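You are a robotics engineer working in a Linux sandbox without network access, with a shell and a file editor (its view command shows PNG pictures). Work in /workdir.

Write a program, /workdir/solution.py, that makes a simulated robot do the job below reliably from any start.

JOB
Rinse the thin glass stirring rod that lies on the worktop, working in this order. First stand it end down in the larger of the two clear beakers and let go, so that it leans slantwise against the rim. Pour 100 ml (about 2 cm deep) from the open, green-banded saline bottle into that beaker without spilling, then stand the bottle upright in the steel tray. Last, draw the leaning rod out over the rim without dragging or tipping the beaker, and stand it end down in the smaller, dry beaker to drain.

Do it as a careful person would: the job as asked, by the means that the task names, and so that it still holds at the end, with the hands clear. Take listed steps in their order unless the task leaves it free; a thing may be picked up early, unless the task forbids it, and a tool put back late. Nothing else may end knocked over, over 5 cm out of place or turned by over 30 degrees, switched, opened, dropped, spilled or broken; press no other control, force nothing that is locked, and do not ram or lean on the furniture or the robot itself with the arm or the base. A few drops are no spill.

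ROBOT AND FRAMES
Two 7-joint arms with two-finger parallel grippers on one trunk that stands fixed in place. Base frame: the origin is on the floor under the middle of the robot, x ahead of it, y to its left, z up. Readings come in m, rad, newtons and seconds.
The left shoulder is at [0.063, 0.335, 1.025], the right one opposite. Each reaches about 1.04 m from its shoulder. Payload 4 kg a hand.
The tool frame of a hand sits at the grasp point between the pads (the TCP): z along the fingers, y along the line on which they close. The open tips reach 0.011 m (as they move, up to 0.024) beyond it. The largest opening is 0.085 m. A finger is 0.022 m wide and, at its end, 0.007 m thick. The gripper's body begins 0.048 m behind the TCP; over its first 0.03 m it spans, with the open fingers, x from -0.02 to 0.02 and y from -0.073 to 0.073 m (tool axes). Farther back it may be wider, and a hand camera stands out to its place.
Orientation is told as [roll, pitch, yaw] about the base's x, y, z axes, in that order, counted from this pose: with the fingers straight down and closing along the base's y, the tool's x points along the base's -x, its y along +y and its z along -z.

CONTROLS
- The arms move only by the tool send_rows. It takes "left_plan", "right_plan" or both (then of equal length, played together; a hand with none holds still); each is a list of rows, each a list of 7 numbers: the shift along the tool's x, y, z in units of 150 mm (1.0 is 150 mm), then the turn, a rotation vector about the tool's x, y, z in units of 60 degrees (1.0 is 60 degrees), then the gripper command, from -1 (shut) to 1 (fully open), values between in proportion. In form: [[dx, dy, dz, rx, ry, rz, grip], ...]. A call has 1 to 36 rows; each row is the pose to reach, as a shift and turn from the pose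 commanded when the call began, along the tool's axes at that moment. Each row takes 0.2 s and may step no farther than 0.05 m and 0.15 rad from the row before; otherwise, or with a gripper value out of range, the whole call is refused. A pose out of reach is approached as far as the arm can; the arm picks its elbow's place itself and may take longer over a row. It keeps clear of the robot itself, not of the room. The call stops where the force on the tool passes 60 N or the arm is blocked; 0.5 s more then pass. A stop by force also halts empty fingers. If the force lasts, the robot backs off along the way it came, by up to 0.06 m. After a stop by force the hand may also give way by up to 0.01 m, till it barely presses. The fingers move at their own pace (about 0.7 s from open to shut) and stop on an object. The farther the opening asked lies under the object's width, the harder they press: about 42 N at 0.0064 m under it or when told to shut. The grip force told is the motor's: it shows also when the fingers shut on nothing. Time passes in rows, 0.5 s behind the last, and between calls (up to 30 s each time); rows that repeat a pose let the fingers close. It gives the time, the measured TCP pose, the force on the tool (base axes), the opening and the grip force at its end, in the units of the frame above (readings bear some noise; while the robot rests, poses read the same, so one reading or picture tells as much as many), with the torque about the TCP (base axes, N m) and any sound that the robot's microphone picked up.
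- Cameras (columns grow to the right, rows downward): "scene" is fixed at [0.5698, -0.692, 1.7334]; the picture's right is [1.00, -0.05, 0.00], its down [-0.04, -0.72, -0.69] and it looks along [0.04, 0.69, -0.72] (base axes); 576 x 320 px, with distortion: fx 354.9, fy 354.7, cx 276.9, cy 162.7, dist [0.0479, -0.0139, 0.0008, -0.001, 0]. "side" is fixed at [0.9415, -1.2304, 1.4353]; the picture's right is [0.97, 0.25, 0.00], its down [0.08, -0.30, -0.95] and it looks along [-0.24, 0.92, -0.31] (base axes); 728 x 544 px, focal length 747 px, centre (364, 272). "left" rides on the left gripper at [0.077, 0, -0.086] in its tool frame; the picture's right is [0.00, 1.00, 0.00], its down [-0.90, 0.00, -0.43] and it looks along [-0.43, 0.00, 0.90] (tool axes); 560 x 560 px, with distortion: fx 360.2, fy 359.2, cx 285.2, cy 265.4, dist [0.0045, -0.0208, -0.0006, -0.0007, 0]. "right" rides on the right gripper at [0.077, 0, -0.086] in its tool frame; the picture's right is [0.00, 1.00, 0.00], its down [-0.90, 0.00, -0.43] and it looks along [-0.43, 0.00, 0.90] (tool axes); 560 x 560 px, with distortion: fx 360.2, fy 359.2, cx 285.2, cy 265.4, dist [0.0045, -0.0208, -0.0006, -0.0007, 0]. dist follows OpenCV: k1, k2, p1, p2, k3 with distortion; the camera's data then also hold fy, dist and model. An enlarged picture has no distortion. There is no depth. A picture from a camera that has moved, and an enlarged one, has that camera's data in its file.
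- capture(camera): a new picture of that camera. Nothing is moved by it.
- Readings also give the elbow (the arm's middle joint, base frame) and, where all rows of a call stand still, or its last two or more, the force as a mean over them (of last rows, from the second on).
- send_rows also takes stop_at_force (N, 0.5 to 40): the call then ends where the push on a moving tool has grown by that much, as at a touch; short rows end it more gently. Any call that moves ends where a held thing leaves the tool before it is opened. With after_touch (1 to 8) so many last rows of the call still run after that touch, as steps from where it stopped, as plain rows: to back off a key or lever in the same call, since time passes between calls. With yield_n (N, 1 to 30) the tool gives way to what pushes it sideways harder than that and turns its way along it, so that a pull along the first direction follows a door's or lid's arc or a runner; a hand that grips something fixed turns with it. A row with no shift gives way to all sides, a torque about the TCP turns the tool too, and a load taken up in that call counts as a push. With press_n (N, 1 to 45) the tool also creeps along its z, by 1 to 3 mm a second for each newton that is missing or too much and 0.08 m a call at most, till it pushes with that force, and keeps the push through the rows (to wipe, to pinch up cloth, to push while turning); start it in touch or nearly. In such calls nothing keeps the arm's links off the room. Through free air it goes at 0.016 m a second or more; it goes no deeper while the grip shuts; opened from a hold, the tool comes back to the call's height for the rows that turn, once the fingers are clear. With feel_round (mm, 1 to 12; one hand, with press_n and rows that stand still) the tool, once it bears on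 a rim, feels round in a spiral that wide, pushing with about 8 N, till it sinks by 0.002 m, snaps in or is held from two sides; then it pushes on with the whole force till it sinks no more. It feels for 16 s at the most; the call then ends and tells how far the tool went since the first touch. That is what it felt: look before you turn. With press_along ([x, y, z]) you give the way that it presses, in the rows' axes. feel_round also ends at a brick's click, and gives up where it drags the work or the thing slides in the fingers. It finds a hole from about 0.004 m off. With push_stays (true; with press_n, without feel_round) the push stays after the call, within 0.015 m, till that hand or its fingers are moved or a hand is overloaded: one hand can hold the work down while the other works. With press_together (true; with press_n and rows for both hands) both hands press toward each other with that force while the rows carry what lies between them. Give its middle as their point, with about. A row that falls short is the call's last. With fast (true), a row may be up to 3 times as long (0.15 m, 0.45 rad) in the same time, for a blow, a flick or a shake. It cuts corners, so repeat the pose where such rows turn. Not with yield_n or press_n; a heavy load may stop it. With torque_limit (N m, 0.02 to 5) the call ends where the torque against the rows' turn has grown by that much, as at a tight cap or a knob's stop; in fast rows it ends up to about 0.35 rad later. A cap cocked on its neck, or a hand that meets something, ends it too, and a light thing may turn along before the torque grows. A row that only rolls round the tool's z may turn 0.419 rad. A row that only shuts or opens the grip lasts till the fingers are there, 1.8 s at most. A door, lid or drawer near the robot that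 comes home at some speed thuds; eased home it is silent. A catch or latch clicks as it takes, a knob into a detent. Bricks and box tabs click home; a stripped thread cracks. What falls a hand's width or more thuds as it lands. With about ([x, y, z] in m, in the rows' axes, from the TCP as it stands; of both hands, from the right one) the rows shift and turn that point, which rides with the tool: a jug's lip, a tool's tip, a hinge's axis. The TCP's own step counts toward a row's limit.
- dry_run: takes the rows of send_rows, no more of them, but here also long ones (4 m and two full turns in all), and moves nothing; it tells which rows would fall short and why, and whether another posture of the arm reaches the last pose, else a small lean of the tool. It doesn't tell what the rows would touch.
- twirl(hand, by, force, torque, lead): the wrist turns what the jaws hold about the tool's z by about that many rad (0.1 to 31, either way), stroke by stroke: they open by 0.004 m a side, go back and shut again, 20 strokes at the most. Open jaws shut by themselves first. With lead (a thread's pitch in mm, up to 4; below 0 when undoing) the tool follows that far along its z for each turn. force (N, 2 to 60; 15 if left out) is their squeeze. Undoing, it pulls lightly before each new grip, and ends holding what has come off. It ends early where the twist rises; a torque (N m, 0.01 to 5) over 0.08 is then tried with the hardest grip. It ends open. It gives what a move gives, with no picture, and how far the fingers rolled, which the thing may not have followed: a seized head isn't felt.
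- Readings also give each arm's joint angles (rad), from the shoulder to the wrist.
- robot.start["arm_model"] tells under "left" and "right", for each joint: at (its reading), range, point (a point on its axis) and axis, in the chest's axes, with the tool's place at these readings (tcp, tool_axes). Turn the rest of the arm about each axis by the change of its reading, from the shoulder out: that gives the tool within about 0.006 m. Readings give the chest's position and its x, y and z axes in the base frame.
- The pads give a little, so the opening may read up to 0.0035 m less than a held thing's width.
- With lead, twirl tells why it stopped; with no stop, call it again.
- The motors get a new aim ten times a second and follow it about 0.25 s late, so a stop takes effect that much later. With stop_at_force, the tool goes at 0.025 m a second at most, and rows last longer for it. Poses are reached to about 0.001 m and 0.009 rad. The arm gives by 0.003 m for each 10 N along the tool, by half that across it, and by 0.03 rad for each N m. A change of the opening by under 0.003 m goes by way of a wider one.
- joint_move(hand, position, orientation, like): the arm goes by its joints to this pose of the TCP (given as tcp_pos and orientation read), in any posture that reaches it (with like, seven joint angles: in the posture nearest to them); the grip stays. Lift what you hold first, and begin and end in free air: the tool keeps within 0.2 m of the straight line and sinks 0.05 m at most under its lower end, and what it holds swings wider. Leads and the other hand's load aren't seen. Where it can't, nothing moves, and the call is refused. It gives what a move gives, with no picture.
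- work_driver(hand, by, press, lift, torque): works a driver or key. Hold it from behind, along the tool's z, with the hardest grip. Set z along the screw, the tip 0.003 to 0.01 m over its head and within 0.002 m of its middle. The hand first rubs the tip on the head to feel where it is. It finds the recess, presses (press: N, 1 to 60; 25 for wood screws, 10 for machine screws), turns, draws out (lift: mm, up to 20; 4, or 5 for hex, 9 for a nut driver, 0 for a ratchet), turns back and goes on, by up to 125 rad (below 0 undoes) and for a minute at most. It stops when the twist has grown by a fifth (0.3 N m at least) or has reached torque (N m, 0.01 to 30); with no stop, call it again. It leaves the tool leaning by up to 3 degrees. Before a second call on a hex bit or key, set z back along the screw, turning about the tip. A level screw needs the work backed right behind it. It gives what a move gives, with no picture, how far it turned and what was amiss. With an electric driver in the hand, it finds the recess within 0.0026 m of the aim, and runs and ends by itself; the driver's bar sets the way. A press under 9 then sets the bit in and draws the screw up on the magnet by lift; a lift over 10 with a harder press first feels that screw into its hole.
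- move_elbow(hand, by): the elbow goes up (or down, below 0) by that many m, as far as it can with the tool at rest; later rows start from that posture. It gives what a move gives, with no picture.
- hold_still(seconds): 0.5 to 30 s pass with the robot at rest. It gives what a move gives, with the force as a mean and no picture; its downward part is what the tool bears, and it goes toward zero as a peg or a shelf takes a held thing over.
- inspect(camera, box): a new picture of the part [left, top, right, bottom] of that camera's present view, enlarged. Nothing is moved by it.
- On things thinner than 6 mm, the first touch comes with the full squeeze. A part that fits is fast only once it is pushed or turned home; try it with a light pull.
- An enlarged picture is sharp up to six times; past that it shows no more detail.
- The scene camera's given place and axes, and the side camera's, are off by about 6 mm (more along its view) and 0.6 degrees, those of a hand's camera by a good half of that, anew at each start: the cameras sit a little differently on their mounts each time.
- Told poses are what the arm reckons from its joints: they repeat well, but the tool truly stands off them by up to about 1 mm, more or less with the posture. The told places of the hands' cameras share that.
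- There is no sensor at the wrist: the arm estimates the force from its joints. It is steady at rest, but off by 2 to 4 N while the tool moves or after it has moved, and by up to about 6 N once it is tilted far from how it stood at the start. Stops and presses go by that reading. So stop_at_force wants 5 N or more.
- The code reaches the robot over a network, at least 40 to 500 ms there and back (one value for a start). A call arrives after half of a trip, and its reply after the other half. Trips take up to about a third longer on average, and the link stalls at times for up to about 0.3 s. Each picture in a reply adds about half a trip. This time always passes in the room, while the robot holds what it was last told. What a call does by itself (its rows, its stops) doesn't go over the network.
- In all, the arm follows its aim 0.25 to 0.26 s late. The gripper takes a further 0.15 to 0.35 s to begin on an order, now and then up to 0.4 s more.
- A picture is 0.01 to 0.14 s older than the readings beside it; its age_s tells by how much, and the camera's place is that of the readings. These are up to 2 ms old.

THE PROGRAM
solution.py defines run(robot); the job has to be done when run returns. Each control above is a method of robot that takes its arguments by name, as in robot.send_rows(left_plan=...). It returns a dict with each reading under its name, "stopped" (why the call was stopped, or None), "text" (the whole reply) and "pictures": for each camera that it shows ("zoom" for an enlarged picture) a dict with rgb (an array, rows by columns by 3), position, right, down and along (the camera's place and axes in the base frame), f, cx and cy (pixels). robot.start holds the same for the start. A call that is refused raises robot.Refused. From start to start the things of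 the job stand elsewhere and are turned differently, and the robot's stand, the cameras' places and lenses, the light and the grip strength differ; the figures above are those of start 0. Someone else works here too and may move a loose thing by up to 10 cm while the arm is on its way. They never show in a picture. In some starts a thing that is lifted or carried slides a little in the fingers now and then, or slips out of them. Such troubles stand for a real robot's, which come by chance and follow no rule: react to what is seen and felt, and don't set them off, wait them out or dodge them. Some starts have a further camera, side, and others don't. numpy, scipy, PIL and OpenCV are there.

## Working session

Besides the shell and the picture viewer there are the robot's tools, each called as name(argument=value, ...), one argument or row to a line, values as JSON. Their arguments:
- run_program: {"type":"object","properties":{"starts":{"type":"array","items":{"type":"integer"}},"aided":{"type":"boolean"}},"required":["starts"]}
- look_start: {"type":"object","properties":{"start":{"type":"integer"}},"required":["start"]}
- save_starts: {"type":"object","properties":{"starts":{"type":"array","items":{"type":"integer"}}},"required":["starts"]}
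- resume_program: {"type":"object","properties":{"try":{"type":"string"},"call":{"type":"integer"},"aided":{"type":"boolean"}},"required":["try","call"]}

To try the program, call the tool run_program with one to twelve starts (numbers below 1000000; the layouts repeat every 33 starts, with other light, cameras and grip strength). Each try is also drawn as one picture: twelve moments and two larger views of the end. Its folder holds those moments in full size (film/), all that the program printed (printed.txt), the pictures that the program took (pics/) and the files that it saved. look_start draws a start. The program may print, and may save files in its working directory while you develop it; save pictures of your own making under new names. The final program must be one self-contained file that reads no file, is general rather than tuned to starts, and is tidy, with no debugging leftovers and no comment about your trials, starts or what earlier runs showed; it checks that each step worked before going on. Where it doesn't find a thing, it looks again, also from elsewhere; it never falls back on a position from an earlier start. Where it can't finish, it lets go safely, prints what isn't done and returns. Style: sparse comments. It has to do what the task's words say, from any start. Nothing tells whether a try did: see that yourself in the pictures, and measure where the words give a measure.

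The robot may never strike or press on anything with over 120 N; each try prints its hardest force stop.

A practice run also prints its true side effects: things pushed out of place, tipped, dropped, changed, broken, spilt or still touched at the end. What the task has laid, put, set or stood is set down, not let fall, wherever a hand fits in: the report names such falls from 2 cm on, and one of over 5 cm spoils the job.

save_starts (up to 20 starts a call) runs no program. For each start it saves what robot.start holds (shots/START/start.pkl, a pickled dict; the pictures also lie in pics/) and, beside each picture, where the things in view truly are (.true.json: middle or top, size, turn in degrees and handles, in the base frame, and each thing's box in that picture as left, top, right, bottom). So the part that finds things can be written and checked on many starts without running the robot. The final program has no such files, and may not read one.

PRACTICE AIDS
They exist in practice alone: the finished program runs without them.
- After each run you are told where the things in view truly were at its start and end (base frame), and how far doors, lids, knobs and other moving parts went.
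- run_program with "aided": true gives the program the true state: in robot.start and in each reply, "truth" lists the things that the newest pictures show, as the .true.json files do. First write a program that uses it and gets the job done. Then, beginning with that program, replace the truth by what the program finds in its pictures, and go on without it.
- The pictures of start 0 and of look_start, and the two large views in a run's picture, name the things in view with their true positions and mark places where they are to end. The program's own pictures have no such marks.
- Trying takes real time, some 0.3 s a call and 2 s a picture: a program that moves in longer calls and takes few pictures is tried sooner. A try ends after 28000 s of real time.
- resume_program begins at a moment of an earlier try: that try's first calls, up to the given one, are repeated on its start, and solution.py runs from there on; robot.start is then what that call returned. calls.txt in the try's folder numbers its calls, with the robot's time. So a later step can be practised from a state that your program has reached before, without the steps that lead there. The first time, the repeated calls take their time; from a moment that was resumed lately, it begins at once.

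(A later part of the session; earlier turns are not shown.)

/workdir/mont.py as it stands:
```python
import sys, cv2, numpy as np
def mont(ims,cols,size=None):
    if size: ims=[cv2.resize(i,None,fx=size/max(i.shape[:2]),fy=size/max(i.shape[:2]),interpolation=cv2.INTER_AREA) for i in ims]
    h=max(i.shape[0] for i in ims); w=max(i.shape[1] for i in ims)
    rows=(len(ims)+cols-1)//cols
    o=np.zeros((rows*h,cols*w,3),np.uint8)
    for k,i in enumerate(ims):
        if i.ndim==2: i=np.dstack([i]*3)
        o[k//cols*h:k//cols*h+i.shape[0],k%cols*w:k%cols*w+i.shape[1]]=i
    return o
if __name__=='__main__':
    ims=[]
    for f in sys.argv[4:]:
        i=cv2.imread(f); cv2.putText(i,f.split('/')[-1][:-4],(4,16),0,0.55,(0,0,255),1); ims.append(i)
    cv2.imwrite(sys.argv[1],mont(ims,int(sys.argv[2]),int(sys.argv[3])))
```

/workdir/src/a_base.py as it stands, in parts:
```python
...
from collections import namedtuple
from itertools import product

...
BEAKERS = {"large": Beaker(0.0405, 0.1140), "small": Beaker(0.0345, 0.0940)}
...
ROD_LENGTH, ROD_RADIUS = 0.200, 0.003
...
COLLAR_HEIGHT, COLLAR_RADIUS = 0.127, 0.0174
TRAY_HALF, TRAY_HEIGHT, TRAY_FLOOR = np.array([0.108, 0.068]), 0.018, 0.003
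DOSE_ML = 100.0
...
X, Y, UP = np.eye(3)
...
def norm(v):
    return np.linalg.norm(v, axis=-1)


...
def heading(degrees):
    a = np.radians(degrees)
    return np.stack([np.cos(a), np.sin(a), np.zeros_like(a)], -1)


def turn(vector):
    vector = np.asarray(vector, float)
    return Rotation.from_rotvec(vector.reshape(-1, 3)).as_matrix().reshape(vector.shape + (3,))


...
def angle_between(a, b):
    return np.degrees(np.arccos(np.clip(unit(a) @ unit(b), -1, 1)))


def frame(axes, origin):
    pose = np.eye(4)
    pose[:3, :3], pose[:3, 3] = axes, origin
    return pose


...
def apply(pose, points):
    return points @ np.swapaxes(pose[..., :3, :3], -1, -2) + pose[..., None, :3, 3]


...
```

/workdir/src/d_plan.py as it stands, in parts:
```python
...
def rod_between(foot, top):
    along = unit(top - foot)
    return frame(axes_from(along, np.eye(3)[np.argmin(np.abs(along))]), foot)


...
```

View /workdir/v/b.png

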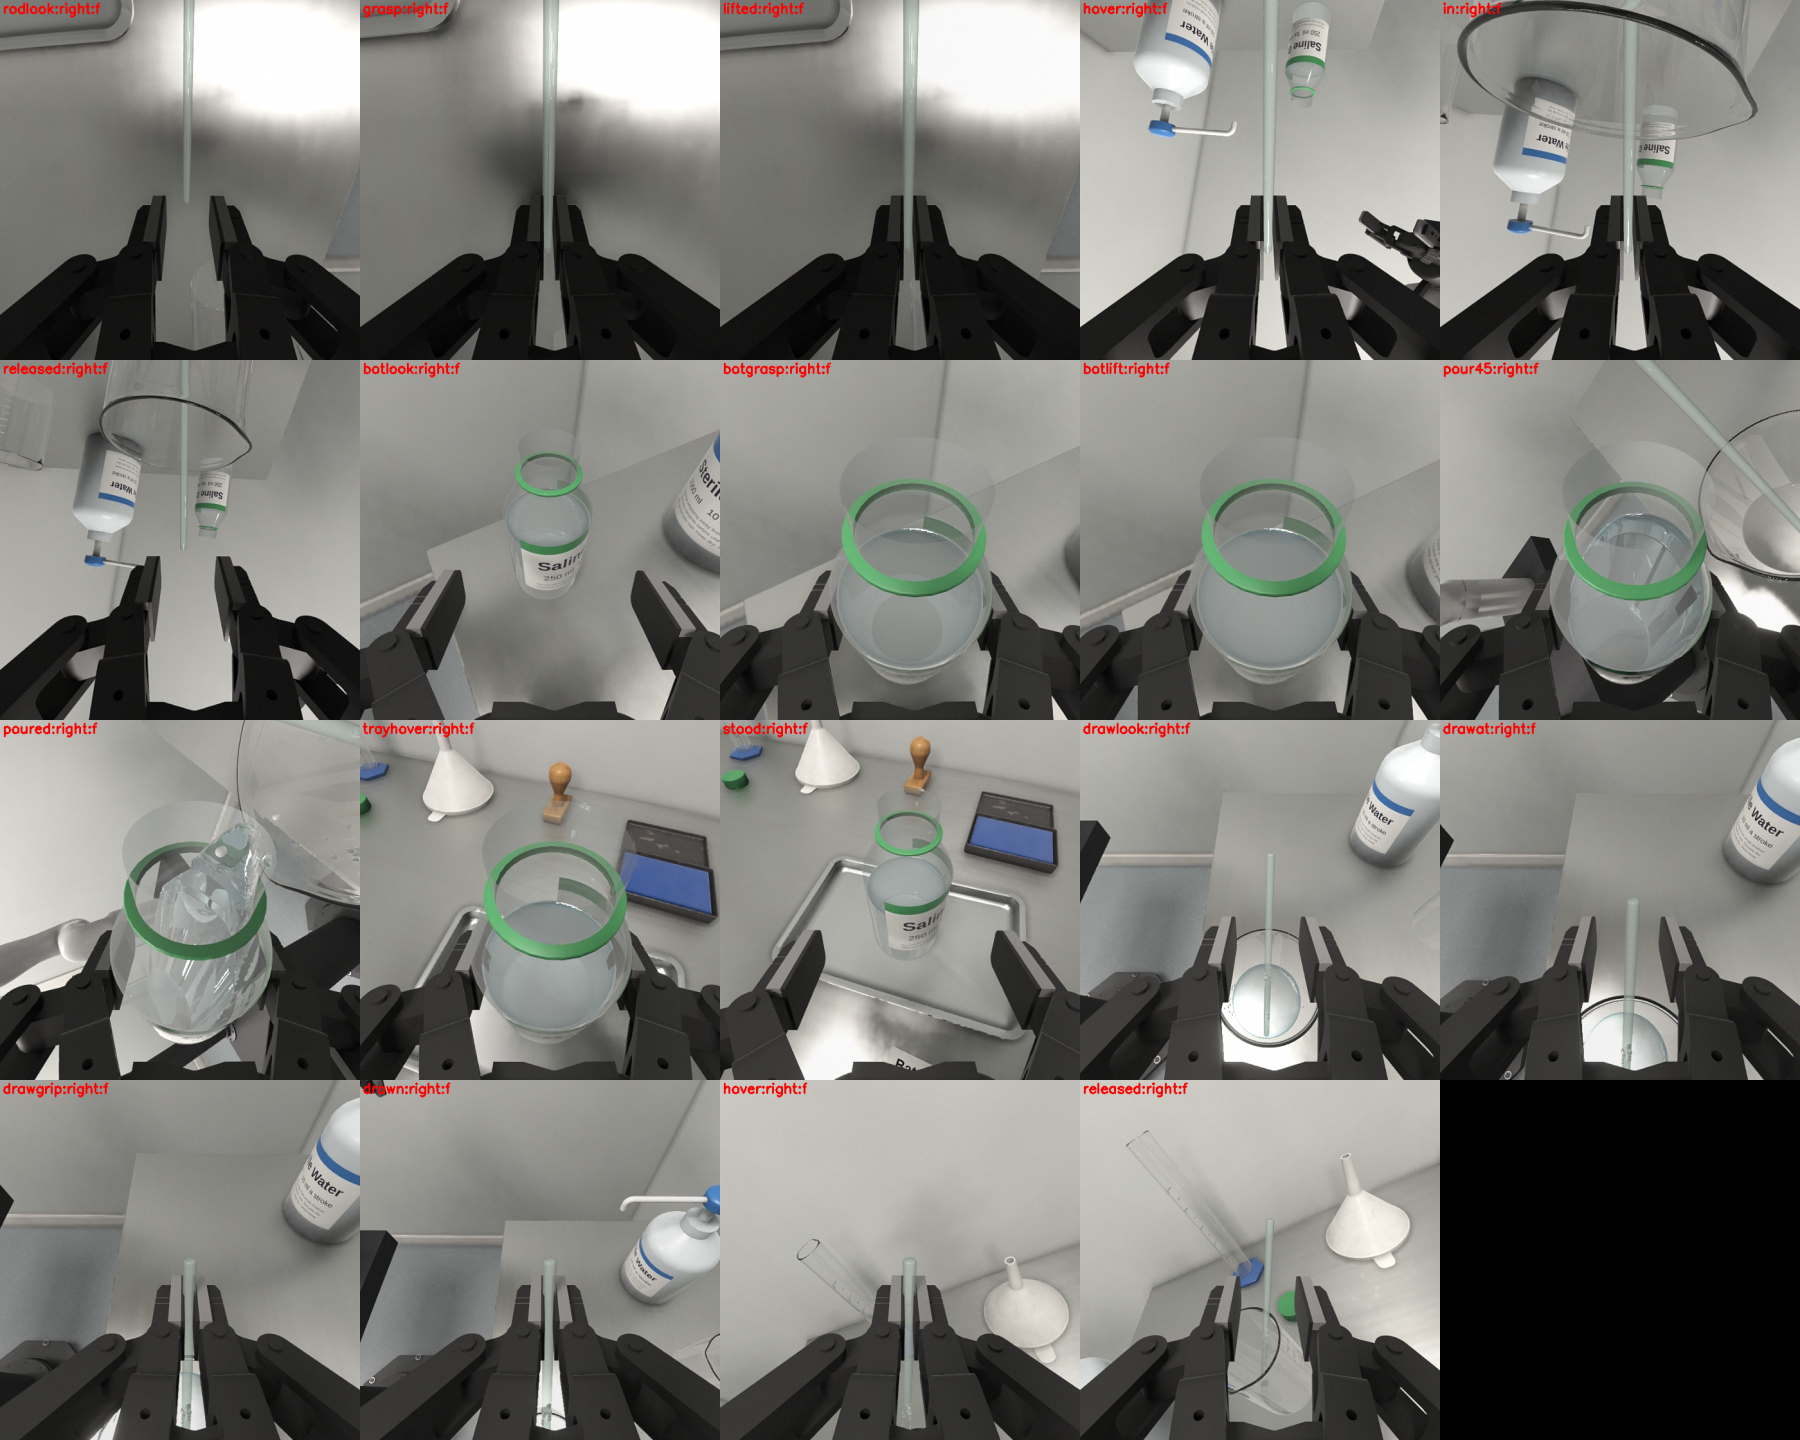

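View /workdir/v/a.png

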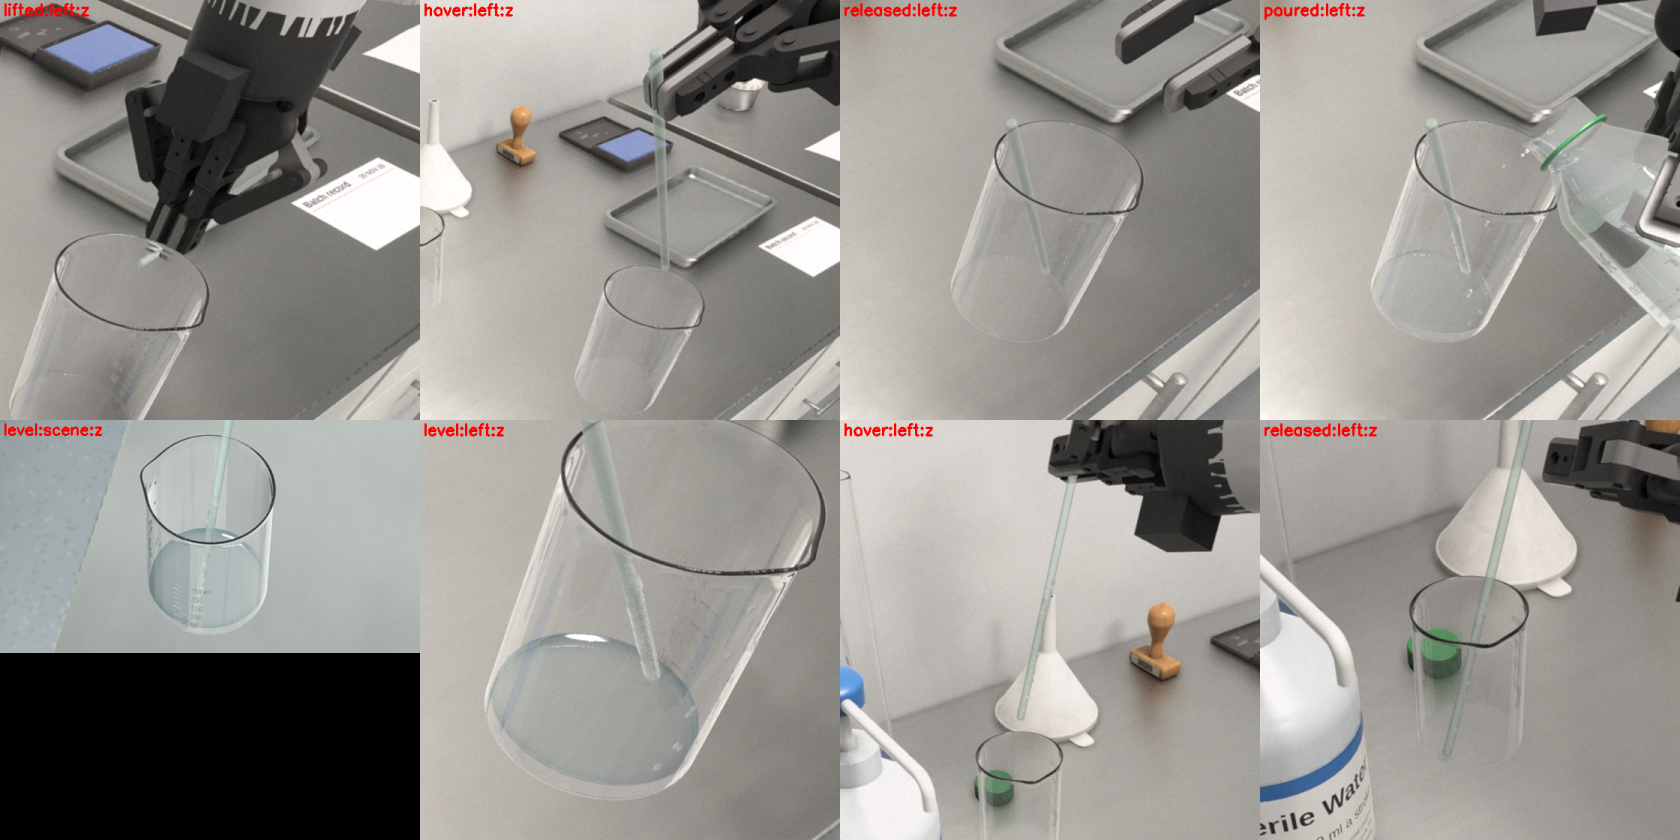

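```bash
cd /workdir && cat > src/c_view.py <<'EOF'
# ---------------------------------------------------------------- pictures

class View:
    """One picture; `tweaks` holds the mounting error of each camera as far as it is known."""

    def __init__(self, camera, picture, tweaks):
        self.camera, self.tweaks = camera, tweaks
        self.told = frame(np.transpose([picture[k] for k in ("right", "down", "along")]), picture["position"])
        self.focal = np.array([picture["f"], picture.get("fy", picture["f"])])
        self.centre = np.array([picture["cx"], picture["cy"]])
        self.distortion = picture.get("dist", np.zeros(5))
        self.size = np.array(picture["rgb"].shape[1::-1])
        rgb = picture["rgb"].astype(np.float32) + 1
        grey = rgb.mean(-1)
        gain = np.median((grey[..., None] / rgb)[(grey > 50) & (grey < 235) | (grey == grey.max())], 0)
        red, green, blue = np.minimum(rgb * gain, 256 * gain.min()).transpose(2, 0, 1)
        self.channels = {"dark": -np.log(grey + 20), "green": green - (red + blue) / 2, "blue": blue - red}

    @property
    def pose(self):
        tweak = self.tweaks[self.camera]
        return self.told @ frame(turn(tweak[3:]), tweak[:3])

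    def project(self, points, pose=None):
        pose = self.pose if pose is None else pose
        local = (points - pose[:3, 3]) @ pose[:3, :3]
        depth = np.maximum(local[..., 2], norm(local[..., :2]) / 1.5)
        x, y = local[..., 0] / depth, local[..., 1] / depth
        k1, k2, p1, p2, k3 = self.distortion
        r = x * x + y * y
        stretch = 1 + r * (k1 + r * (k2 + r * k3)) + 2 * (p1 * y + p2 * x)
        return np.stack([x * stretch + p2 * r, y * stretch + p1 * r], -1) * self.focal + self.centre

    def pixel_size(self, points):
        return np.maximum((points - self.told[:3, 3]) @ self.told[:3, 2], 0.02) / self.focal[0]

    def sample(self, channel, points, blur):
        """The channel at the points, smoothed over `blur` metres; NaN outside the picture."""
        sigma = np.clip(blur / np.median(self.pixel_size(points.reshape(-1, 3)[::7])), 0.3, 6)
        image = cv2.GaussianBlur(self.channels[channel], (0, 0), sigma)
        places = np.moveaxis(self.project(points)[..., ::-1] - 0.5, -1, 0)
        return ndimage.map_coordinates(image, places, order=1, cval=np.nan)

EOF
cat > lib.py <<'EOF'
import sys,pickle,json,glob,time,os
exec(''.join(open(f).read() for f in sorted(glob.glob('/workdir/src/[a-d]_*.py'))))
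from mont import mont
np.set_printoptions(precision=2,suppress=True,linewidth=200)
def zt(): return {k:np.zeros(6) for k in ('left','right','scene','side')}
def truth_things(L):
    T={t['name']:t for t in L}; o={}
    for k,n in (('large','waste beaker'),('small','lab beaker')):
        o[k]=np.r_[T[n]['centre'][:2],.87]+.002*heading(T[n]['yaw'])
    o['bottle']=np.r_[T['saline bottle']['centre'][:2],.87]
    t=T['spare steel tray']; o['tray']=frame(turn(np.radians(t['yaw'])*UP),np.r_[t['top'][:2],.87])
    c=np.array(T['glass stirring rod']['centre']); o['rod']=rod_between(c-.1*Y,c+.1*Y)
    return o
def surveys():
    for d in sorted(glob.glob('/workdir/runs/00[567]_*')):
        log=pickle.load(open(d+'/log.pkl','rb'))
        yield d.split('start')[1],log,truth_things(sum((e[3] for e in log),[]))
EOF
cat > t.py <<'EOF'
from lib import *
log=pickle.load(open('runs/004_start5/log.pkl','rb')); tw=zt()
for a,b in zip(log,log[1:]):
    if a[:2]==b[:2] and b[2]['f']>a[2]['f']*1.2 and a[1]!='side' or a[:2]==b[:2]==('in','side'):
        A,B=View(a[1],a[2],tw),View(b[1],b[2],tw)
        v,u=np.mgrid[:B.size[1],:B.size[0]]+.5
        P=apply(B.pose,np.stack([(u-B.centre[0])/B.focal[0],(v-B.centre[1])/B.focal[1],u*0+1],-1).reshape(-1,3)).reshape(*u.shape,3)
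        I=np.nan_to_num(A.sample('dark',P,0),nan=-5).astype('f4'); z=B.focal[0]/A.focal[0]; J=cv2.GaussianBlur(B.channels['dark'],(0,0),z*.7)
        M=np.eye(2,3,dtype='f4'); cc,M=cv2.findTransformECC(J,I,M,cv2.MOTION_TRANSLATION)
        print(a[:2],'zoom %.1f'%z,M[:,2]/z,round(cc,3),B.centre,B.size,angle_between(A.told[:3,2],B.told[:3,2]))
ims=[]
for k,(s,log,th) in enumerate(surveys()):
    if k%4: continue
    for e in [log[i] for i in (0,1,4,5,6,7)]:
        V=View(e[1],e[2],tw); x,y=np.meshgrid(np.arange(-140,141)*.001,np.arange(-100,101)*.001)
        P=np.stack([x,y,x*0+.018],-1)@th['tray'][:3,:3].T+th['tray'][:3,3]
        I=np.clip(np.nan_to_num(np.exp(-V.sample('dark',P,0))-20),0,255).astype('u1'); I=np.dstack([I]*3)
        for dx in(-108,0,108):
            for dy in(-68,0,68): cv2.circle(I,(140+dx,100+dy),1,(0,0,255),-1)
        ims.append(I)
cv2.imwrite('v/a.png',mont(ims,6))
EOF
python t.py
```

```text
('lifted', 'left') zoom 3.0 [-0.04 -0.22] 0.972 [-312.9  591.3] [560 560] 0.0036234072078234775
('hover', 'left') zoom 2.0 [-0.37  0.11] 0.934 [ -5.5 536.7] [560 560] 0.005335286918764604
('in', 'side') zoom 4.4 [-0.05  0.06] 0.952 [257.4 200.2] [728 544] 0.0
('released', 'left') zoom 2.9 [ 0.19 -0.25] 0.985 [-165.9  431.1] [560 560] 0.01275295818920361
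('poured', 'left') zoom 2.9 [ 0.22 -0.21] 0.985 [-165.9  431.1] [560 560] 0.004904320253799709
('level', 'scene') zoom 7.3 [-0.06 -0.06] 0.731 [229.  179.5] [576 320] 0.0
('level', 'left') zoom 5.2 [0.11 0.03] 0.938 [-469.2  463.1] [560 560] 0.005335131574759328
('hover', 'left') zoom 2.5 [0.2  0.46] 0.695 [247.8 754.6] [560 560] 0.004904320253799709
('released', 'left') zoom 3.5 [ 0.17 -0.03] 0.935 [290.8 673.2] [560 560] 0.009261042571423314
```

View /workdir/v/a.png

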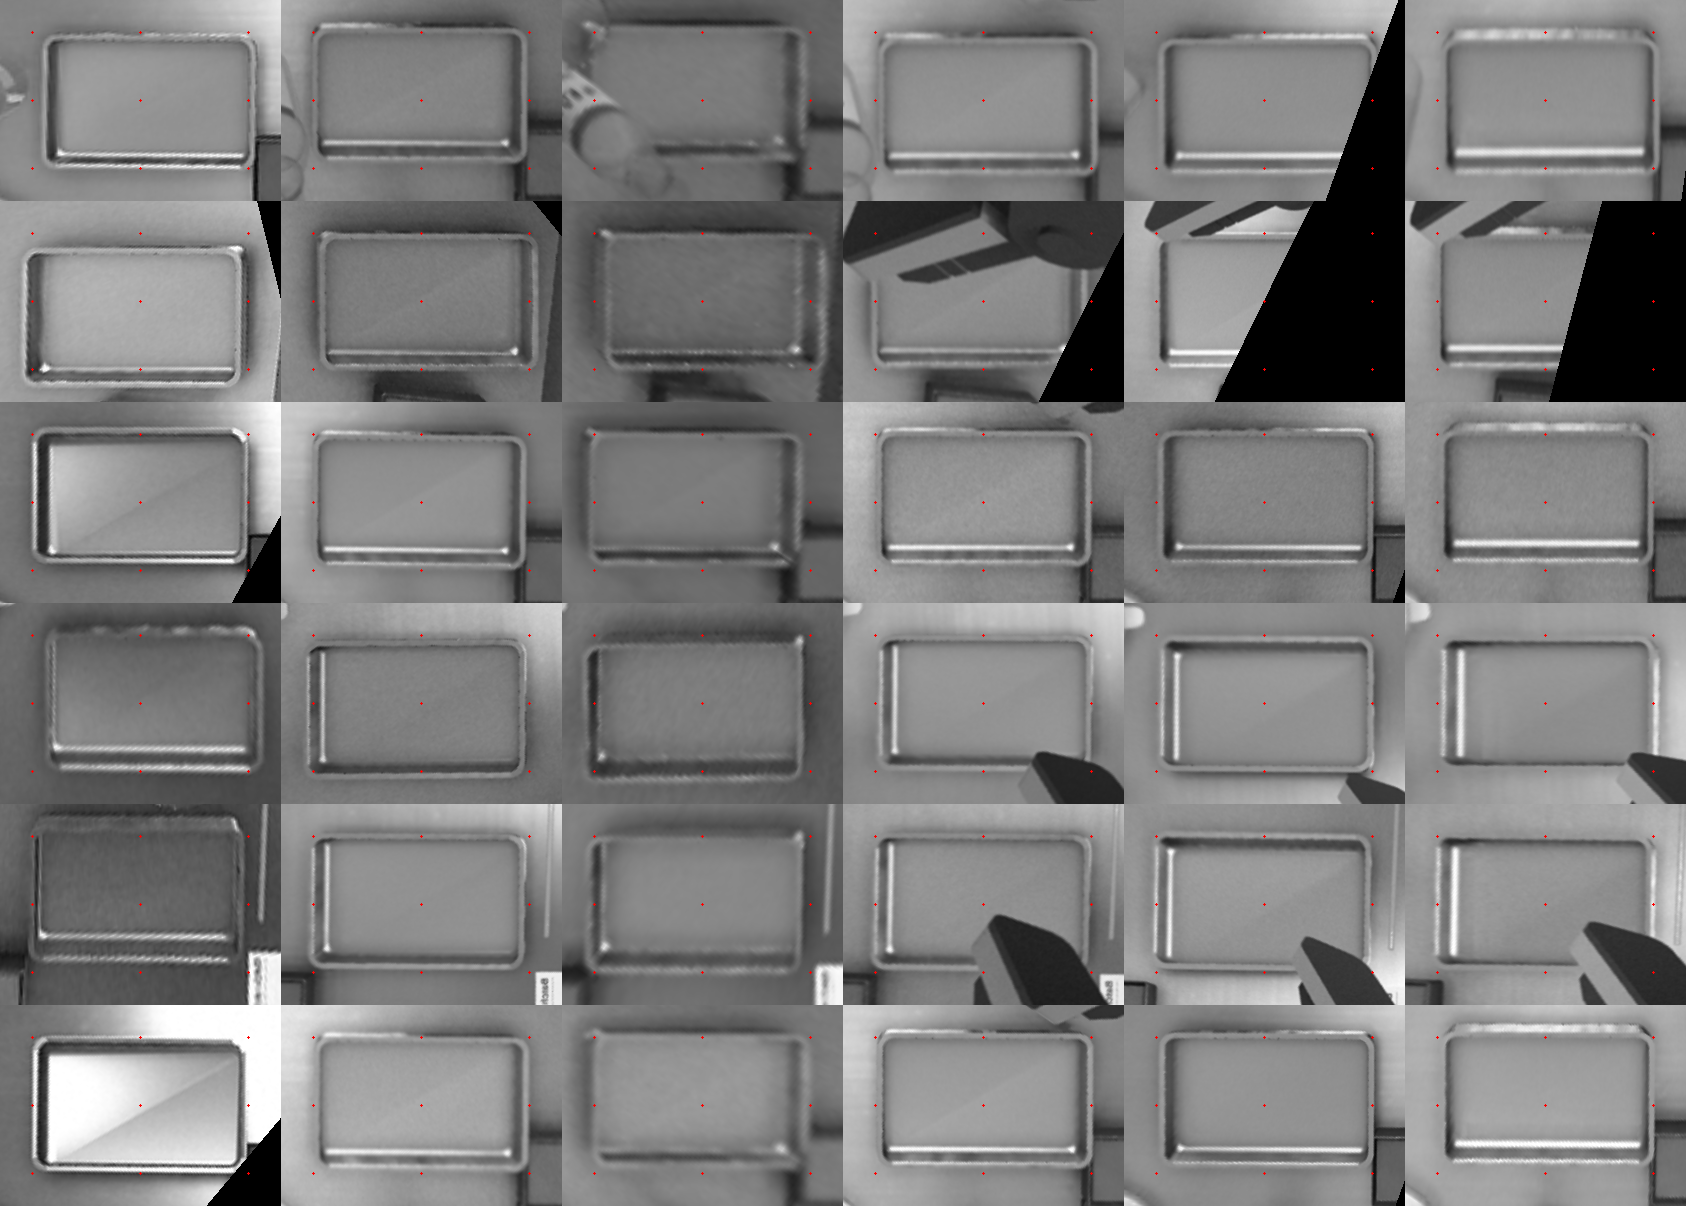

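```bash
cd /workdir && cat > src/c_wfind.py <<'EOF'

# ---------------------------------------------------------------- level outlines

Outline = namedtuple("Outline", "points normals height channel width contrast is_edge yaws")
Sighting = namedtuple("Sighting", "view score place yaw")


def ring(radius, *look):
    angles = np.arange(0, 360, 7.5)
    return Outline(radius * heading(angles), angles, *look, False, [0])


def tray_outline():
    half = TRAY_HALF - 0.006
    sides = [(a, half[k % 2], half[1 - k % 2] - 0.01) for k, a in enumerate((0, 90, 180, 270))]
    points = [out * heading(a) + t * heading(a + 90) for a, out, end in sides for t in np.linspace(-end, end, 9)]
    return Outline(np.array(points), np.repeat([0, 90, 180, 270], 9), TRAY_HEIGHT, "dark", 0.003, 0.1,
                   True, np.arange(0, 180, 3))


OUTLINES = {
    **{name: ring(b.radius, b.height, "dark", 0.004, 0.06) for name, b in BEAKERS.items()},
    "bottle": ring(COLLAR_RADIUS, COLLAR_HEIGHT, "green", 0.006, 8.0),
    "tray": tray_outline(),
    "rod": Outline(np.outer(np.linspace(-0.49, 0.49, 33) * ROD_LENGTH, X), np.full(33, 90), ROD_RADIUS,
                   "green", 0.009, 2.5, False, np.arange(0, 180, 2))}


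def ridge(middle, one_side, other_side):
    """How far the middle stands above both sides (or below both); a plain edge gives zero."""
    return middle - np.clip(middle, np.minimum(one_side, other_side), np.maximum(one_side, other_side))


def level_grid(centre, counts, cell):
    x, y = np.meshgrid(*(np.arange(-n, n + 1) * cell for n in counts), indexing="ij")
    return centre + np.stack([x, y, 0 * x], -1)


def outline_scores(view, outline, foot, reach, cell, yaws):
    """Places round the foot, the outline's best fit (up to 1) at each, and the yaw that gave it."""
    nx, ny = np.ceil(np.ones(2) * reach / cell).astype(int)
    pad = int((norm(outline.points).max() + outline.width) / cell) + 2
    flat = view.sample(outline.channel, level_grid(foot + outline.height * UP, (nx + pad, ny + pad), cell),
                       outline.width / 4)

    @cache
    def response(normal):
        dx, dy, _ = heading(normal) * outline.width / cell
        inner, outer = (cv2.warpAffine(flat, np.array([[1, 0, s * dy], [0, 1, s * dx]]), flat.shape[::-1])
                        for s in (1, -1))
        strength = inner - outer if outline.is_edge else ridge(flat, inner, outer)
        return np.nan_to_num(np.tanh(strength / outline.contrast)) / len(outline.points)

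    best, best_yaw = np.full((2, 2 * nx + 1, 2 * ny + 1), -1, np.float32)
    for yaw in yaws:
        cells = np.rint(outline.points @ turn(np.radians(yaw) * UP).T / cell).astype(int) + pad
        score = np.zeros_like(best)
        for (i, j, _), normal in zip(cells, np.rint((outline.normals + yaw) / 15) % 24 * 15):
            score += response(normal)[i:i + 2 * nx + 1, j:j + 2 * ny + 1]
        best_yaw[score > best] = yaw
        np.maximum(best, score, out=best)
    return level_grid(foot, (nx, ny), cell), best, best_yaw


def peak(scores):
    return np.unravel_index(np.argmax(scores), scores.shape)


def sight(views, outline, foot, reach, slack):
    """Search all views together, then place the outline finely in each view by itself."""
    cell, window = 0.002, 2 * round(slack / 0.002) + 1
    results = [outline_scores(view, outline, foot, reach, cell, outline.yaws) for view in views]
    agreed = sum(ndimage.maximum_filter(scores, window).clip(0) ** 2 for _, scores, _ in results)
    spot = results[0][0][peak(ndimage.uniform_filter(agreed, window))]
    near = norm(results[0][0] - spot) < 1.5 * slack
    yaw = max((scores[near].max(), yaws[near][scores[near].argmax()]) for _, scores, yaws in results)[1]
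    fine_yaws = yaw + np.arange(-3, 3.1, 0.5) if len(outline.yaws) > 1 else [0]
    sightings = []
    for view in views:
        places, scores, yaws = outline_scores(view, outline, spot, 1.5 * slack + cell, 0.0007, fine_yaws)
        top = peak(scores)
        weights = (scores - 0.9 * scores[top]).clip(1e-9) * (norm(places - places[top]) < outline.width)
        place = np.tensordot(weights, places, 2) / weights.sum(dtype=float)
        sightings.append(Sighting(view, float(scores[top]), place, float(yaws[top])))
    return sightings
EOF
sed -i 's/^from itertools import product/from functools import cache\nfrom itertools import product/; s/np.array(\[0.108, 0.068\])/np.array([0.106, 0.066])/' src/a_base.py
cat > t.py <<'EOF'
from lib import *
for k,(s,log,th) in enumerate(surveys()):
    if k%2!=int(sys.argv[1]): continue
    tw=zt(); V=[View(e[1],e[2],tw) for e in log[:8]]
    for n,o in OUTLINES.items():
        t=time.time(); S=sight(V,o,np.array([.76,0,.87]),(.3,.5),.012)
        tr=th[n] if th[n].ndim==1 else th[n][:3,3]+(.1*Y if n=='rod' else 0)
        print(s,n.ljust(6),' '.join('%.2f(%3d)'%(x.score,norm((x.place-tr)[:2])*1e3) for x in S),'%.1fs'%(time.time()-t),flush=True)
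EOF
export OMP_NUM_THREADS=1 OPENBLAS_NUM_THREADS=1; python t.py 0 > t1.txt & python t.py 1 > t2.txt; wait; cat t1.txt t2.txt | sort -k2,2 -s
```

```text
33 bottle 0.79( 10) 0.92(  6) 0.68(  8) 0.72(  8) 0.54(  7) 0.94(  8) 0.76(  8) 0.77(  9) 1.2s
35 bottle 0.52(  6) 0.02( 23) 1.00(  3) 0.82(  4) 0.90(  5) 0.99(  4) 0.72(  4) 0.86(  6) 1.1s
37 bottle 0.62( 21) 0.98(  5) 0.96(  4) 0.95(  4) 0.90(  6) 0.99(  3) 0.76(  4) 0.83(  3) 1.1s
39 bottle 0.52( 15) 0.98(  4) 0.99(  4) 0.99(  3) 0.89(  3) 0.99(  5) 0.82(  9) 0.95(  6) 1.1s
41 bottle 0.60(  6) 0.96(  4) 0.99(  1) 0.98(  1) 0.92(  1) 0.99(  3) 0.76(  3) 0.88(  3) 1.2s
43 bottle 0.66(  7) 0.14( 31) 0.97(  3) 0.45(  4) 0.81(  3) 0.99(  3) 0.72(  6) 0.83(  4) 1.4s
45 bottle 0.86( 15) 0.96(  2) 0.98(  2) 0.99(  3) 0.91(  5) 0.99(  2) 0.84(  6) 0.96(  4) 1.5s
48 bottle 0.94(  7) 0.96(  2) 0.96(  2) 0.97(  3) 0.86(  2) 0.96(  4) 0.84(  5) 0.94(  6) 1.3s
52 bottle 0.97(  5) 0.02( 16) 0.38(  4) 0.09( 14) 0.98(  5) 0.00( 21) 0.57(  4) 0.79(  3) 1.8s
55 bottle 0.54( 10) 0.36(  9) 0.81(  2) 0.98(  6) 0.96(  3) 0.95(  7) 0.51( 12) 0.71(  8) 1.2s
59 bottle 0.69(  4) 0.38(  4) 0.99(  1) 0.38(  3) 0.88(  2) 0.99(  4) 0.69(  6) 0.87(  7) 1.2s
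63 bottle 0.99(  8) 0.95(  3) 0.94(  3) 0.94(  3) 0.87(  2) 0.98(  6) 0.81(  6) 0.89(  6) 1.4s
34 bottle 0.66( 20) 0.67(  2) 0.99(  3) 0.96(  3) 0.90(  5) 0.98(  1) 0.66(  2) 0.76(  2) 1.1s
36 bottle 0.74(  8) 0.72(  5) 0.94(  2) 0.89(  5) 0.72(  4) 0.95(  4) 0.71(  5) 0.84(  6) 1.0s
38 bottle 0.56( 11) 0.02( 24) 0.59(  4) 0.55(  7) 0.98(  7) 0.83(  5) 0.58( 12) 0.76( 10) 1.1s
40 bottle 0.74( 13) 0.97(  4) 0.98(  8) 0.96(  7) 0.88( 11) 0.99(  1) 0.84(  4) 0.95(  2) 1.0s
42 bottle 0.61( 14) 0.97(  6) 0.88(  5) 0.89(  9) 0.77(  7) 0.97(  1) 0.73(  2) 0.78(  2) 1.1s
44 bottle 0.74(  4) 0.70(  1) 0.99(  2) 0.82(  1) 0.86(  0) 0.98(  6) 0.55(  9) 0.72(  8) 1.3s
46 bottle 0.75(  8) 0.26( 28) 0.99(  2) 0.98(  0) 0.94(  4) 0.98(  0) 0.72(  2) 0.87(  1) 1.3s
49 bottle 0.96(  6) 0.95(  6) 0.79( 11) 0.71( 11) 0.61( 10) 0.97(  9) 0.82(  5) 0.85(  8) 1.2s
53 bottle 0.62( 14) 0.02( 18) 0.37(  2) 0.64(  3) 0.96(  3) 0.57(  1) 0.69(  5) 0.86(  2) 1.2s
58 bottle 0.60(  8) 0.96(  3) 0.99(  5) 0.96(  2) 0.94(  3) 0.99(  3) 0.74(  4) 0.88(  3) 1.4s
62 bottle 0.73( 10) 0.98(  3) 0.90(  3) 0.95(  3) 0.84(  4) 0.97(  3) 0.92(  3) 0.95(  4) 1.1s
33 large  0.74( 11) 0.92(  3) 0.59(  5) 0.73(  5) 0.63(  4) 0.78(  6) 0.54(  7) 0.62(  8) 1.4s
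35 large  0.69(  5) 0.86(  4) 0.74(  2) 0.77(  3) 0.73(  4) 0.89(  4) 0.48(  4) 0.54(  6) 1.4s
37 large  0.57( 24) 0.87(  3) 0.58(  6) 0.74(  5) 0.67(  7) 0.82(  3) 0.63(  5) 0.65(  4) 1.6s
39 large  0.78( 13) 0.93(  5) 0.62(  3) 0.72(  5) 0.69(  5) 0.95(  3) 0.62(  5) 0.74(  4) 1.4s
41 large  0.71(  7) 0.97(  1) 0.60(  1) 0.84(  1) 0.70(  2) 0.96(  2) 0.63(  3) 0.69(  3) 1.3s
43 large  0.89(  2) 0.95(  3) 0.27(  4) 0.57(  3) 0.23(  2) 0.95(  4) 0.74(  4) 0.81(  4) 1.4s
45 large  0.65( 14) 0.86(  4) 0.67(  4) 0.62(  5) 0.70(  7) 0.92(  1) 0.58(  3) 0.55(  2) 2.0s
48 large  0.73(  8) 0.81(  1) 0.55(  1) 0.90(  2) 0.67(  1) 0.75(  3) 0.59(  4) 0.66(  5) 1.4s
52 large  0.43(  6) 0.86(  5) 0.59(  5) 0.79(  5) 0.66(  7) 0.86(  4) 0.49(  6) 0.63(  5) 1.4s
55 large  0.83( 11) 0.97(  3) 0.46(  4) 0.83(  2) 0.62(  3) 0.96(  5) 0.66(  7) 0.76(  5) 1.4s
59 large  0.79(  3) 0.85(  1) 0.49(  1) 0.92(  1) 0.60(  2) 0.91(  3) 0.62(  3) 0.77(  3) 1.4s
63 large  0.47(  7) 0.93(  2) 0.56(  1) 0.57(  2) 0.46(  1) 0.92(  4) 0.73(  5) 0.75(  4) 1.3s
34 large  0.66( 18) 0.88(  2) 0.58(  6) 0.83(  5) 0.73(  7) 0.88(  1) 0.65(  1) 0.68(  2) 1.4s
36 large  0.64(  9) 0.75(  6) 0.41(  5) 0.51(  7) 0.25(  6) 0.90(  3) 0.73(  3) 0.68(  4) 1.4s
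38 large  0.81( 11) 0.99(  4) 0.50(  4) 0.84(  6) 0.61(  8) 0.99(  4) 0.70(  7) 0.82(  6) 1.6s
40 large  0.74( 10) 0.90(  6) 0.43( 10) 0.54(  9) 0.37( 12) 0.84(  5) 0.61(  3) 0.74(  6) 1.4s
42 large  0.62( 11) 0.98(  3) 0.61(  3) 0.89(  4) 0.64(  5) 0.94(  2) 0.63(  1) 0.67(  2) 1.3s
44 large  0.78(  6) 0.89(  1) 0.51(  1) 0.72(  2) 0.62(  2) 0.92(  3) 0.73(  4) 0.75(  3) 1.5s
46 large  0.62(  6) 0.83(  1) 0.58(  3) 0.68(  0) 0.57(  4) 0.82(  1) 0.51(  3) 0.55(  3) 2.8s
49 large  0.54(  7) 0.94(  4) 0.44(  6) 0.75(  5) 0.51(  6) 0.91(  1) 0.67(  0) 0.60(  1) 1.3s
53 large  0.74( 12) 0.84(  2) 0.61(  2) 0.69(  3) 0.58(  6) 0.85(  2) 0.67(  3) 0.62(  2) 1.4s
58 large  0.71(  8) 0.89(  5) 0.58(  5) 0.70(  4) 0.50(  3) 0.84(  1) 0.63(  3) 0.68(  2) 1.5s
62 large  0.64( 11) 0.86(  3) 0.37(  5) 0.66(  3) 0.49(  6) 0.83(  5) 0.61(  6) 0.71(  7) 1.3s
33 rod    0.76( 11) 0.84(  4) 0.45(  7) 0.64(  6) 0.43(  7) 0.78(  4) 0.72( 14) 0.72(  9) 2.6s
35 rod    0.60( 18) 0.86(  3) 0.70(  3) 0.85(  2) 0.64(  4) 0.67(  7) 0.89(  6) 0.18(  8) 2.8s
37 rod    0.78( 14) 0.85(  4) 0.50(  6) 0.70(  6) 0.41(  2) 0.87(  2) 0.86(  2) 0.78( 14) 3.1s
39 rod    0.66(  9) 0.85(  4) 0.58(  6) 0.72(  4) 0.45(  8) 0.86(  3) 0.83(  3) 0.91(  3) 2.6s
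41 rod    0.69(  5) 0.89(  2) 0.55(  4) 0.71(  2) 0.45(  3) 0.85(  2) 0.75(  3) 0.89(  2) 2.9s
43 rod    0.75(  2) 0.80(  0) 0.41(  1) 0.60(  1) 0.36(  1) 0.80(  3) 0.76( 13) 0.57( 13) 2.8s
45 rod    0.56( 15) 0.81(  5) 0.37(  5) 0.62(  7) 0.43(  9) 0.84(  0) 0.83(  1) 0.72(  2) 3.0s
48 rod    0.82(  7) 0.83(  2) 0.46(  3) 0.67(  8) 0.41(  1) 0.87(  4) 0.80(  4) 0.89(  5) 2.7s
52 rod    0.54( 11) 0.88(  5) 0.64(  8) 0.75(  7) 0.54(  8) 0.86(  2) 0.77(  2) 0.90(  2) 3.0s
55 rod    0.78( 10) 0.85(  2) 0.58(  4) 0.72(  3) 0.47(  6) 0.78(  6) 0.79(  5) 0.75( 15) 2.8s
59 rod    0.70(  0) 0.82(  2) 0.70(  0) 0.77(  0) 0.60(  1) 0.89(  3) 0.81(  4) 0.93(  4) 3.3s
63 rod    0.60( 15) 0.78(  4) 0.53(  2) 0.66(  4) 0.49(  5) 0.81(  5) 0.80(  5) 0.71( 18) 3.6s
34 rod    0.73( 18) 0.89(  4) 0.64(  4) 0.79(  4) 0.66(  6) 0.89(  4) 0.77(  3) 0.88(  4) 2.7s
36 rod    0.79(  4) 0.79(  2) 0.50(  3) 0.63(  5) 0.40(  4) 0.79(  2) 0.80(  2) 0.77( 18) 2.9s
38 rod    0.66( 11) 0.79(  3) 0.57(  8) 0.68(  7) 0.55( 11) 0.82(  5) 0.79(  7) 0.77( 10) 2.9s
40 rod    0.62( 10) 0.80(  7) 0.60( 17) 0.71( 11) 0.53( 17) 0.84(  5) 0.82(  5) 0.80( 11) 2.7s
42 rod    0.61( 10) 0.79(  5) 0.47(  7) 0.64(  7) 0.49(  9) 0.50( 14) 0.49( 16) 0.41( 17) 3.2s
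44 rod    0.71(  6) 0.86(  3) 0.51(  4) 0.77(  2) 0.35( 15) 0.69(  5) 0.71(  7) 0.65( 12) 3.0s
46 rod    0.71(  4) 0.88(  2) 0.57(  5) 0.72(  2) 0.59(  7) 0.89(  2) 0.80(  1) 0.91(  2) 2.9s
49 rod    0.65(  8) 0.80(  3) 0.57(  8) 0.78(  7) 0.41(  8) 0.93(  4) 0.89(  7) 0.94(  5) 3.3s
53 rod    0.75( 14) 0.80(  2) 0.58(  2) 0.73(  2) 0.54(  2) 0.67( 10) 0.82(  3) 0.10( 10) 3.5s
58 rod    0.76(  8) 0.86(  5) 0.61(  6) 0.70(  8) 0.51(  6) 0.91(  2) 0.81(  2) 0.92(  2) 2.9s
62 rod    0.76( 10) 0.77(  2) 0.47(  5) 0.62(  3) 0.46( 14) 0.74(  7) 0.67( 12) 0.53( 19) 3.3s
33 small  0.90( 13) 0.76(  4) 0.85(  6) 0.84(  7) 0.80(  6) 0.67( 11) 0.45( 11) 0.51( 12) 1.2s
35 small  0.67(  6) 0.98(  7) 0.82(  5) 0.79(  7) 0.83(  7) 0.97(  5) 0.66(  4) 0.74(  7) 1.1s
37 small  0.35( 22) 0.93(  4) 0.92(  4) 0.81(  4) 0.90(  6) 0.90(  3) 0.61(  6) 0.74(  4) 1.5s
39 small  0.71( 13) 0.94(  6) 0.89(  5) 0.68(  7) 0.90(  5) 0.98(  3) 0.83(  5) 0.82(  5) 1.2s
41 small  0.84(  6) 0.93(  2) 0.90(  1) 0.88(  1) 0.89(  3) 0.95(  2) 0.75(  3) 0.77(  2) 1.3s
43 small  0.91(  3) 0.94(  3) 0.68(  2) 0.95(  2) 0.70(  3) 0.98(  2) 0.68(  3) 0.72(  2) 1.1s
45 small  0.87( 12) 0.86(  8) 0.88(  6) 0.67( 10) 0.84(  9) 0.92(  3) 0.70(  3) 0.80(  3) 1.5s
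48 small  0.84(  7) 0.96(  2) 0.84(  2) 0.86(  3) 0.79(  2) 0.94(  7) 0.60(  8) 0.73(  8) 1.3s
52 small  0.91(  7) 0.94(  5) 0.95(  4) 0.76(  5) 0.93(  7) 0.94(  4) 0.62(  7) 0.79(  5) 1.5s
55 small  0.84( 11) 0.98(  7) 0.91(  1) 0.84(  2) 0.91(  1) 0.95(  4) 0.58(  6) 0.79(  5) 1.7s
59 small  0.73(  3) 0.95(  3) 0.86(  1) 0.86(  4) 0.79(  3) 0.98(  5) 0.68(  5) 0.90(  7) 1.3s
63 small  0.93(  6) 0.89(  3) 0.93(  2) 0.86(  2) 0.87(  1) 0.88(  7) 0.60(  6) 0.81(  6) 1.7s
34 small  0.60( 22) 0.90(  2) 0.90(  4) 0.84(  4) 0.87(  5) 0.90(  0) 0.47(  1) 0.77(  1) 1.2s
36 small  0.82( 10) 0.66(  8) 0.64(  7) 0.61(  8) 0.55(  7) 0.84(  4) 0.67(  3) 0.68(  6) 1.3s
38 small  0.70( 10) 0.92(  8) 0.91(  9) 0.87( 11) 0.81( 11) 0.94(  5) 0.88( 10) 0.83(  9) 1.4s
40 small  0.64( 12) 0.93(  6) 0.90(  9) 0.75(  8) 0.79( 11) 0.89(  4) 0.55(  4) 0.71(  5) 1.4s
42 small  0.64( 14) 0.96(  8) 0.94(  6) 0.83( 10) 0.92(  8) 0.92(  2) 0.54(  2) 0.68(  2) 1.2s
44 small  0.74(  6) 0.88(  2) 0.80(  2) 0.96(  2) 0.80(  1) 0.91(  3) 0.74(  5) 0.84(  4) 1.5s
46 small  0.75(  8) 0.91(  1) 0.89(  3) 0.73(  1) 0.85(  5) 0.90(  2) 0.67(  6) 0.69(  6) 2.0s
49 small  0.92(  5) 0.92(  5) 0.89(  8) 0.79(  8) 0.82(  8) 0.74(  8) 0.64(  5) 0.64(  8) 1.3s
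53 small  0.86( 13) 0.87(  3) 0.88(  2) 0.73(  2) 0.80(  4) 0.86(  0) 0.72(  4) 0.68(  2) 1.3s
58 small  0.66(  7) 0.95(  2) 0.87(  3) 0.88(  2) 0.82(  1) 0.92(  2) 0.55(  3) 0.64(  3) 1.7s
62 small  0.76( 11) 0.87(  4) 0.86(  6) 0.77(  4) 0.79(  7) 0.85(  5) 0.63(  7) 0.68(  8) 1.2s
33 tray   0.94(  9) 0.93(  7) 0.54(  8) 0.78( 25) 0.51( 21) 0.67(  5) 0.61(  5) 0.51(  5) 2.8s
35 tray   0.60(  6) 0.95(  7) 0.68(  5) 0.77(  4) 0.65(  6) 0.93( 10) 0.57( 10) 0.66( 12) 2.8s
37 tray   0.41( 20) 0.89(  4) 0.77( 16) 0.68(  5) 0.72( 11) 0.46( 15) 0.47(  6) 0.51(  7) 3.1s
39 tray   0.91( 12) 0.79(  3) 0.85(  4) 0.83(  2) 0.81(  5) 0.71( 16) 0.85(  1) 0.84(  1) 2.8s
41 tray   0.83(  6) 0.96(  4) 0.87(  5) 0.82( 19) 0.69(  7) 0.97(  5) 0.95(  6) 0.99(  7) 3.2s
43 tray   0.98(  2) 0.96(  3) 0.79(  1) 0.77( 19) 0.74(  3) 0.77(  2) 0.90(  5) 0.89(  3) 3.1s
45 tray   0.68( 26) 0.34( 14) 0.42( 21) 0.56(  7) 0.42( 13) 0.85(  2) 0.96(  3) 0.95(  3) 3.6s
48 tray   0.73(  7) 0.98(  5) 0.87(  5) 0.89(  6) 0.80(  3) 0.98(  8) 0.96(  8) 0.98( 10) 3.6s
52 tray   0.70(242) 0.73(238) 0.77(233) 0.82(232) 0.82(244) 0.72(241) 0.30(245) 0.43(244) 3.3s
55 tray   0.81(  9) 0.94(  5) 0.67(  5) 0.73( 14) 0.70(  2) 0.91(  3) 0.90(  5) 0.97(  3) 3.3s
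59 tray   0.82(  0) 0.94(  3) 0.78(  3) 0.79( 21) 0.59(  3) 0.95(  6) 0.95(  7) 0.99(  9) 3.1s
63 tray   0.80( 12) 0.93(  6) 0.76(  4) 0.76( 19) 0.64(  2) 0.93(  8) 0.79(  4) 0.96(  7) 4.2s
34 tray   0.75( 16) 0.56(  4) 0.68( 15) 0.70( 18) 0.79( 19) 0.93(  3) 0.92(  1) 0.94(  2) 2.9s
36 tray   0.71( 13) 0.96(  6) 0.79(  4) 0.82( 26) 0.66(  5) 0.82(  4) 0.89(  5) 0.94(  7) 3.0s
38 tray   0.56( 10) 0.98(  9) 0.87( 13) 0.89( 12) 0.80( 14) 0.62(  5) 0.56(  6) 0.59(  8) 2.7s
40 tray   0.08(178) 0.61(180) 0.68(166) 0.69(165) 0.76(175) 0.38(198) 0.04(192) 0.15(188) 2.8s
42 tray   0.64( 11) 0.97( 10) 0.74( 10) 0.84( 12) 0.70( 11) 0.95(  6) 0.58(  7) 0.65(  8) 2.7s
44 tray   0.93(  6) 0.75(  2) 0.65(  2) 0.80( 17) 0.64( 15) 0.90(  4) 0.97(  7) 0.96(  7) 3.1s
46 tray   0.59( 17) 0.92(  3) 0.80(  6) 0.83(  4) 0.79(  8) 0.83(  0) 0.79(  1) 0.74(  0) 3.7s
49 tray   0.84( 10) 0.92( 10) 0.70( 13) 0.72( 28) 0.65( 25) 0.40( 15) 0.54(  7) 0.58(  4) 3.1s
53 tray   0.81( 13) 0.93(  0) 0.79(  0) 0.76( 16) 0.65(  4) 0.76(  5) 0.92(  7) 0.92(  8) 2.8s
58 tray   0.77(  5) 0.97(  7) 0.73( 10) 0.85(  8) 0.72(  5) 0.68( 17) 0.59(  3) 0.69(  4) 3.2s
62 tray   0.87( 14) 0.87(  5) 0.73( 19) 0.67(  4) 0.67(  7) 0.67(  6) 0.65(  2) 0.75(  4) 3.1s
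```

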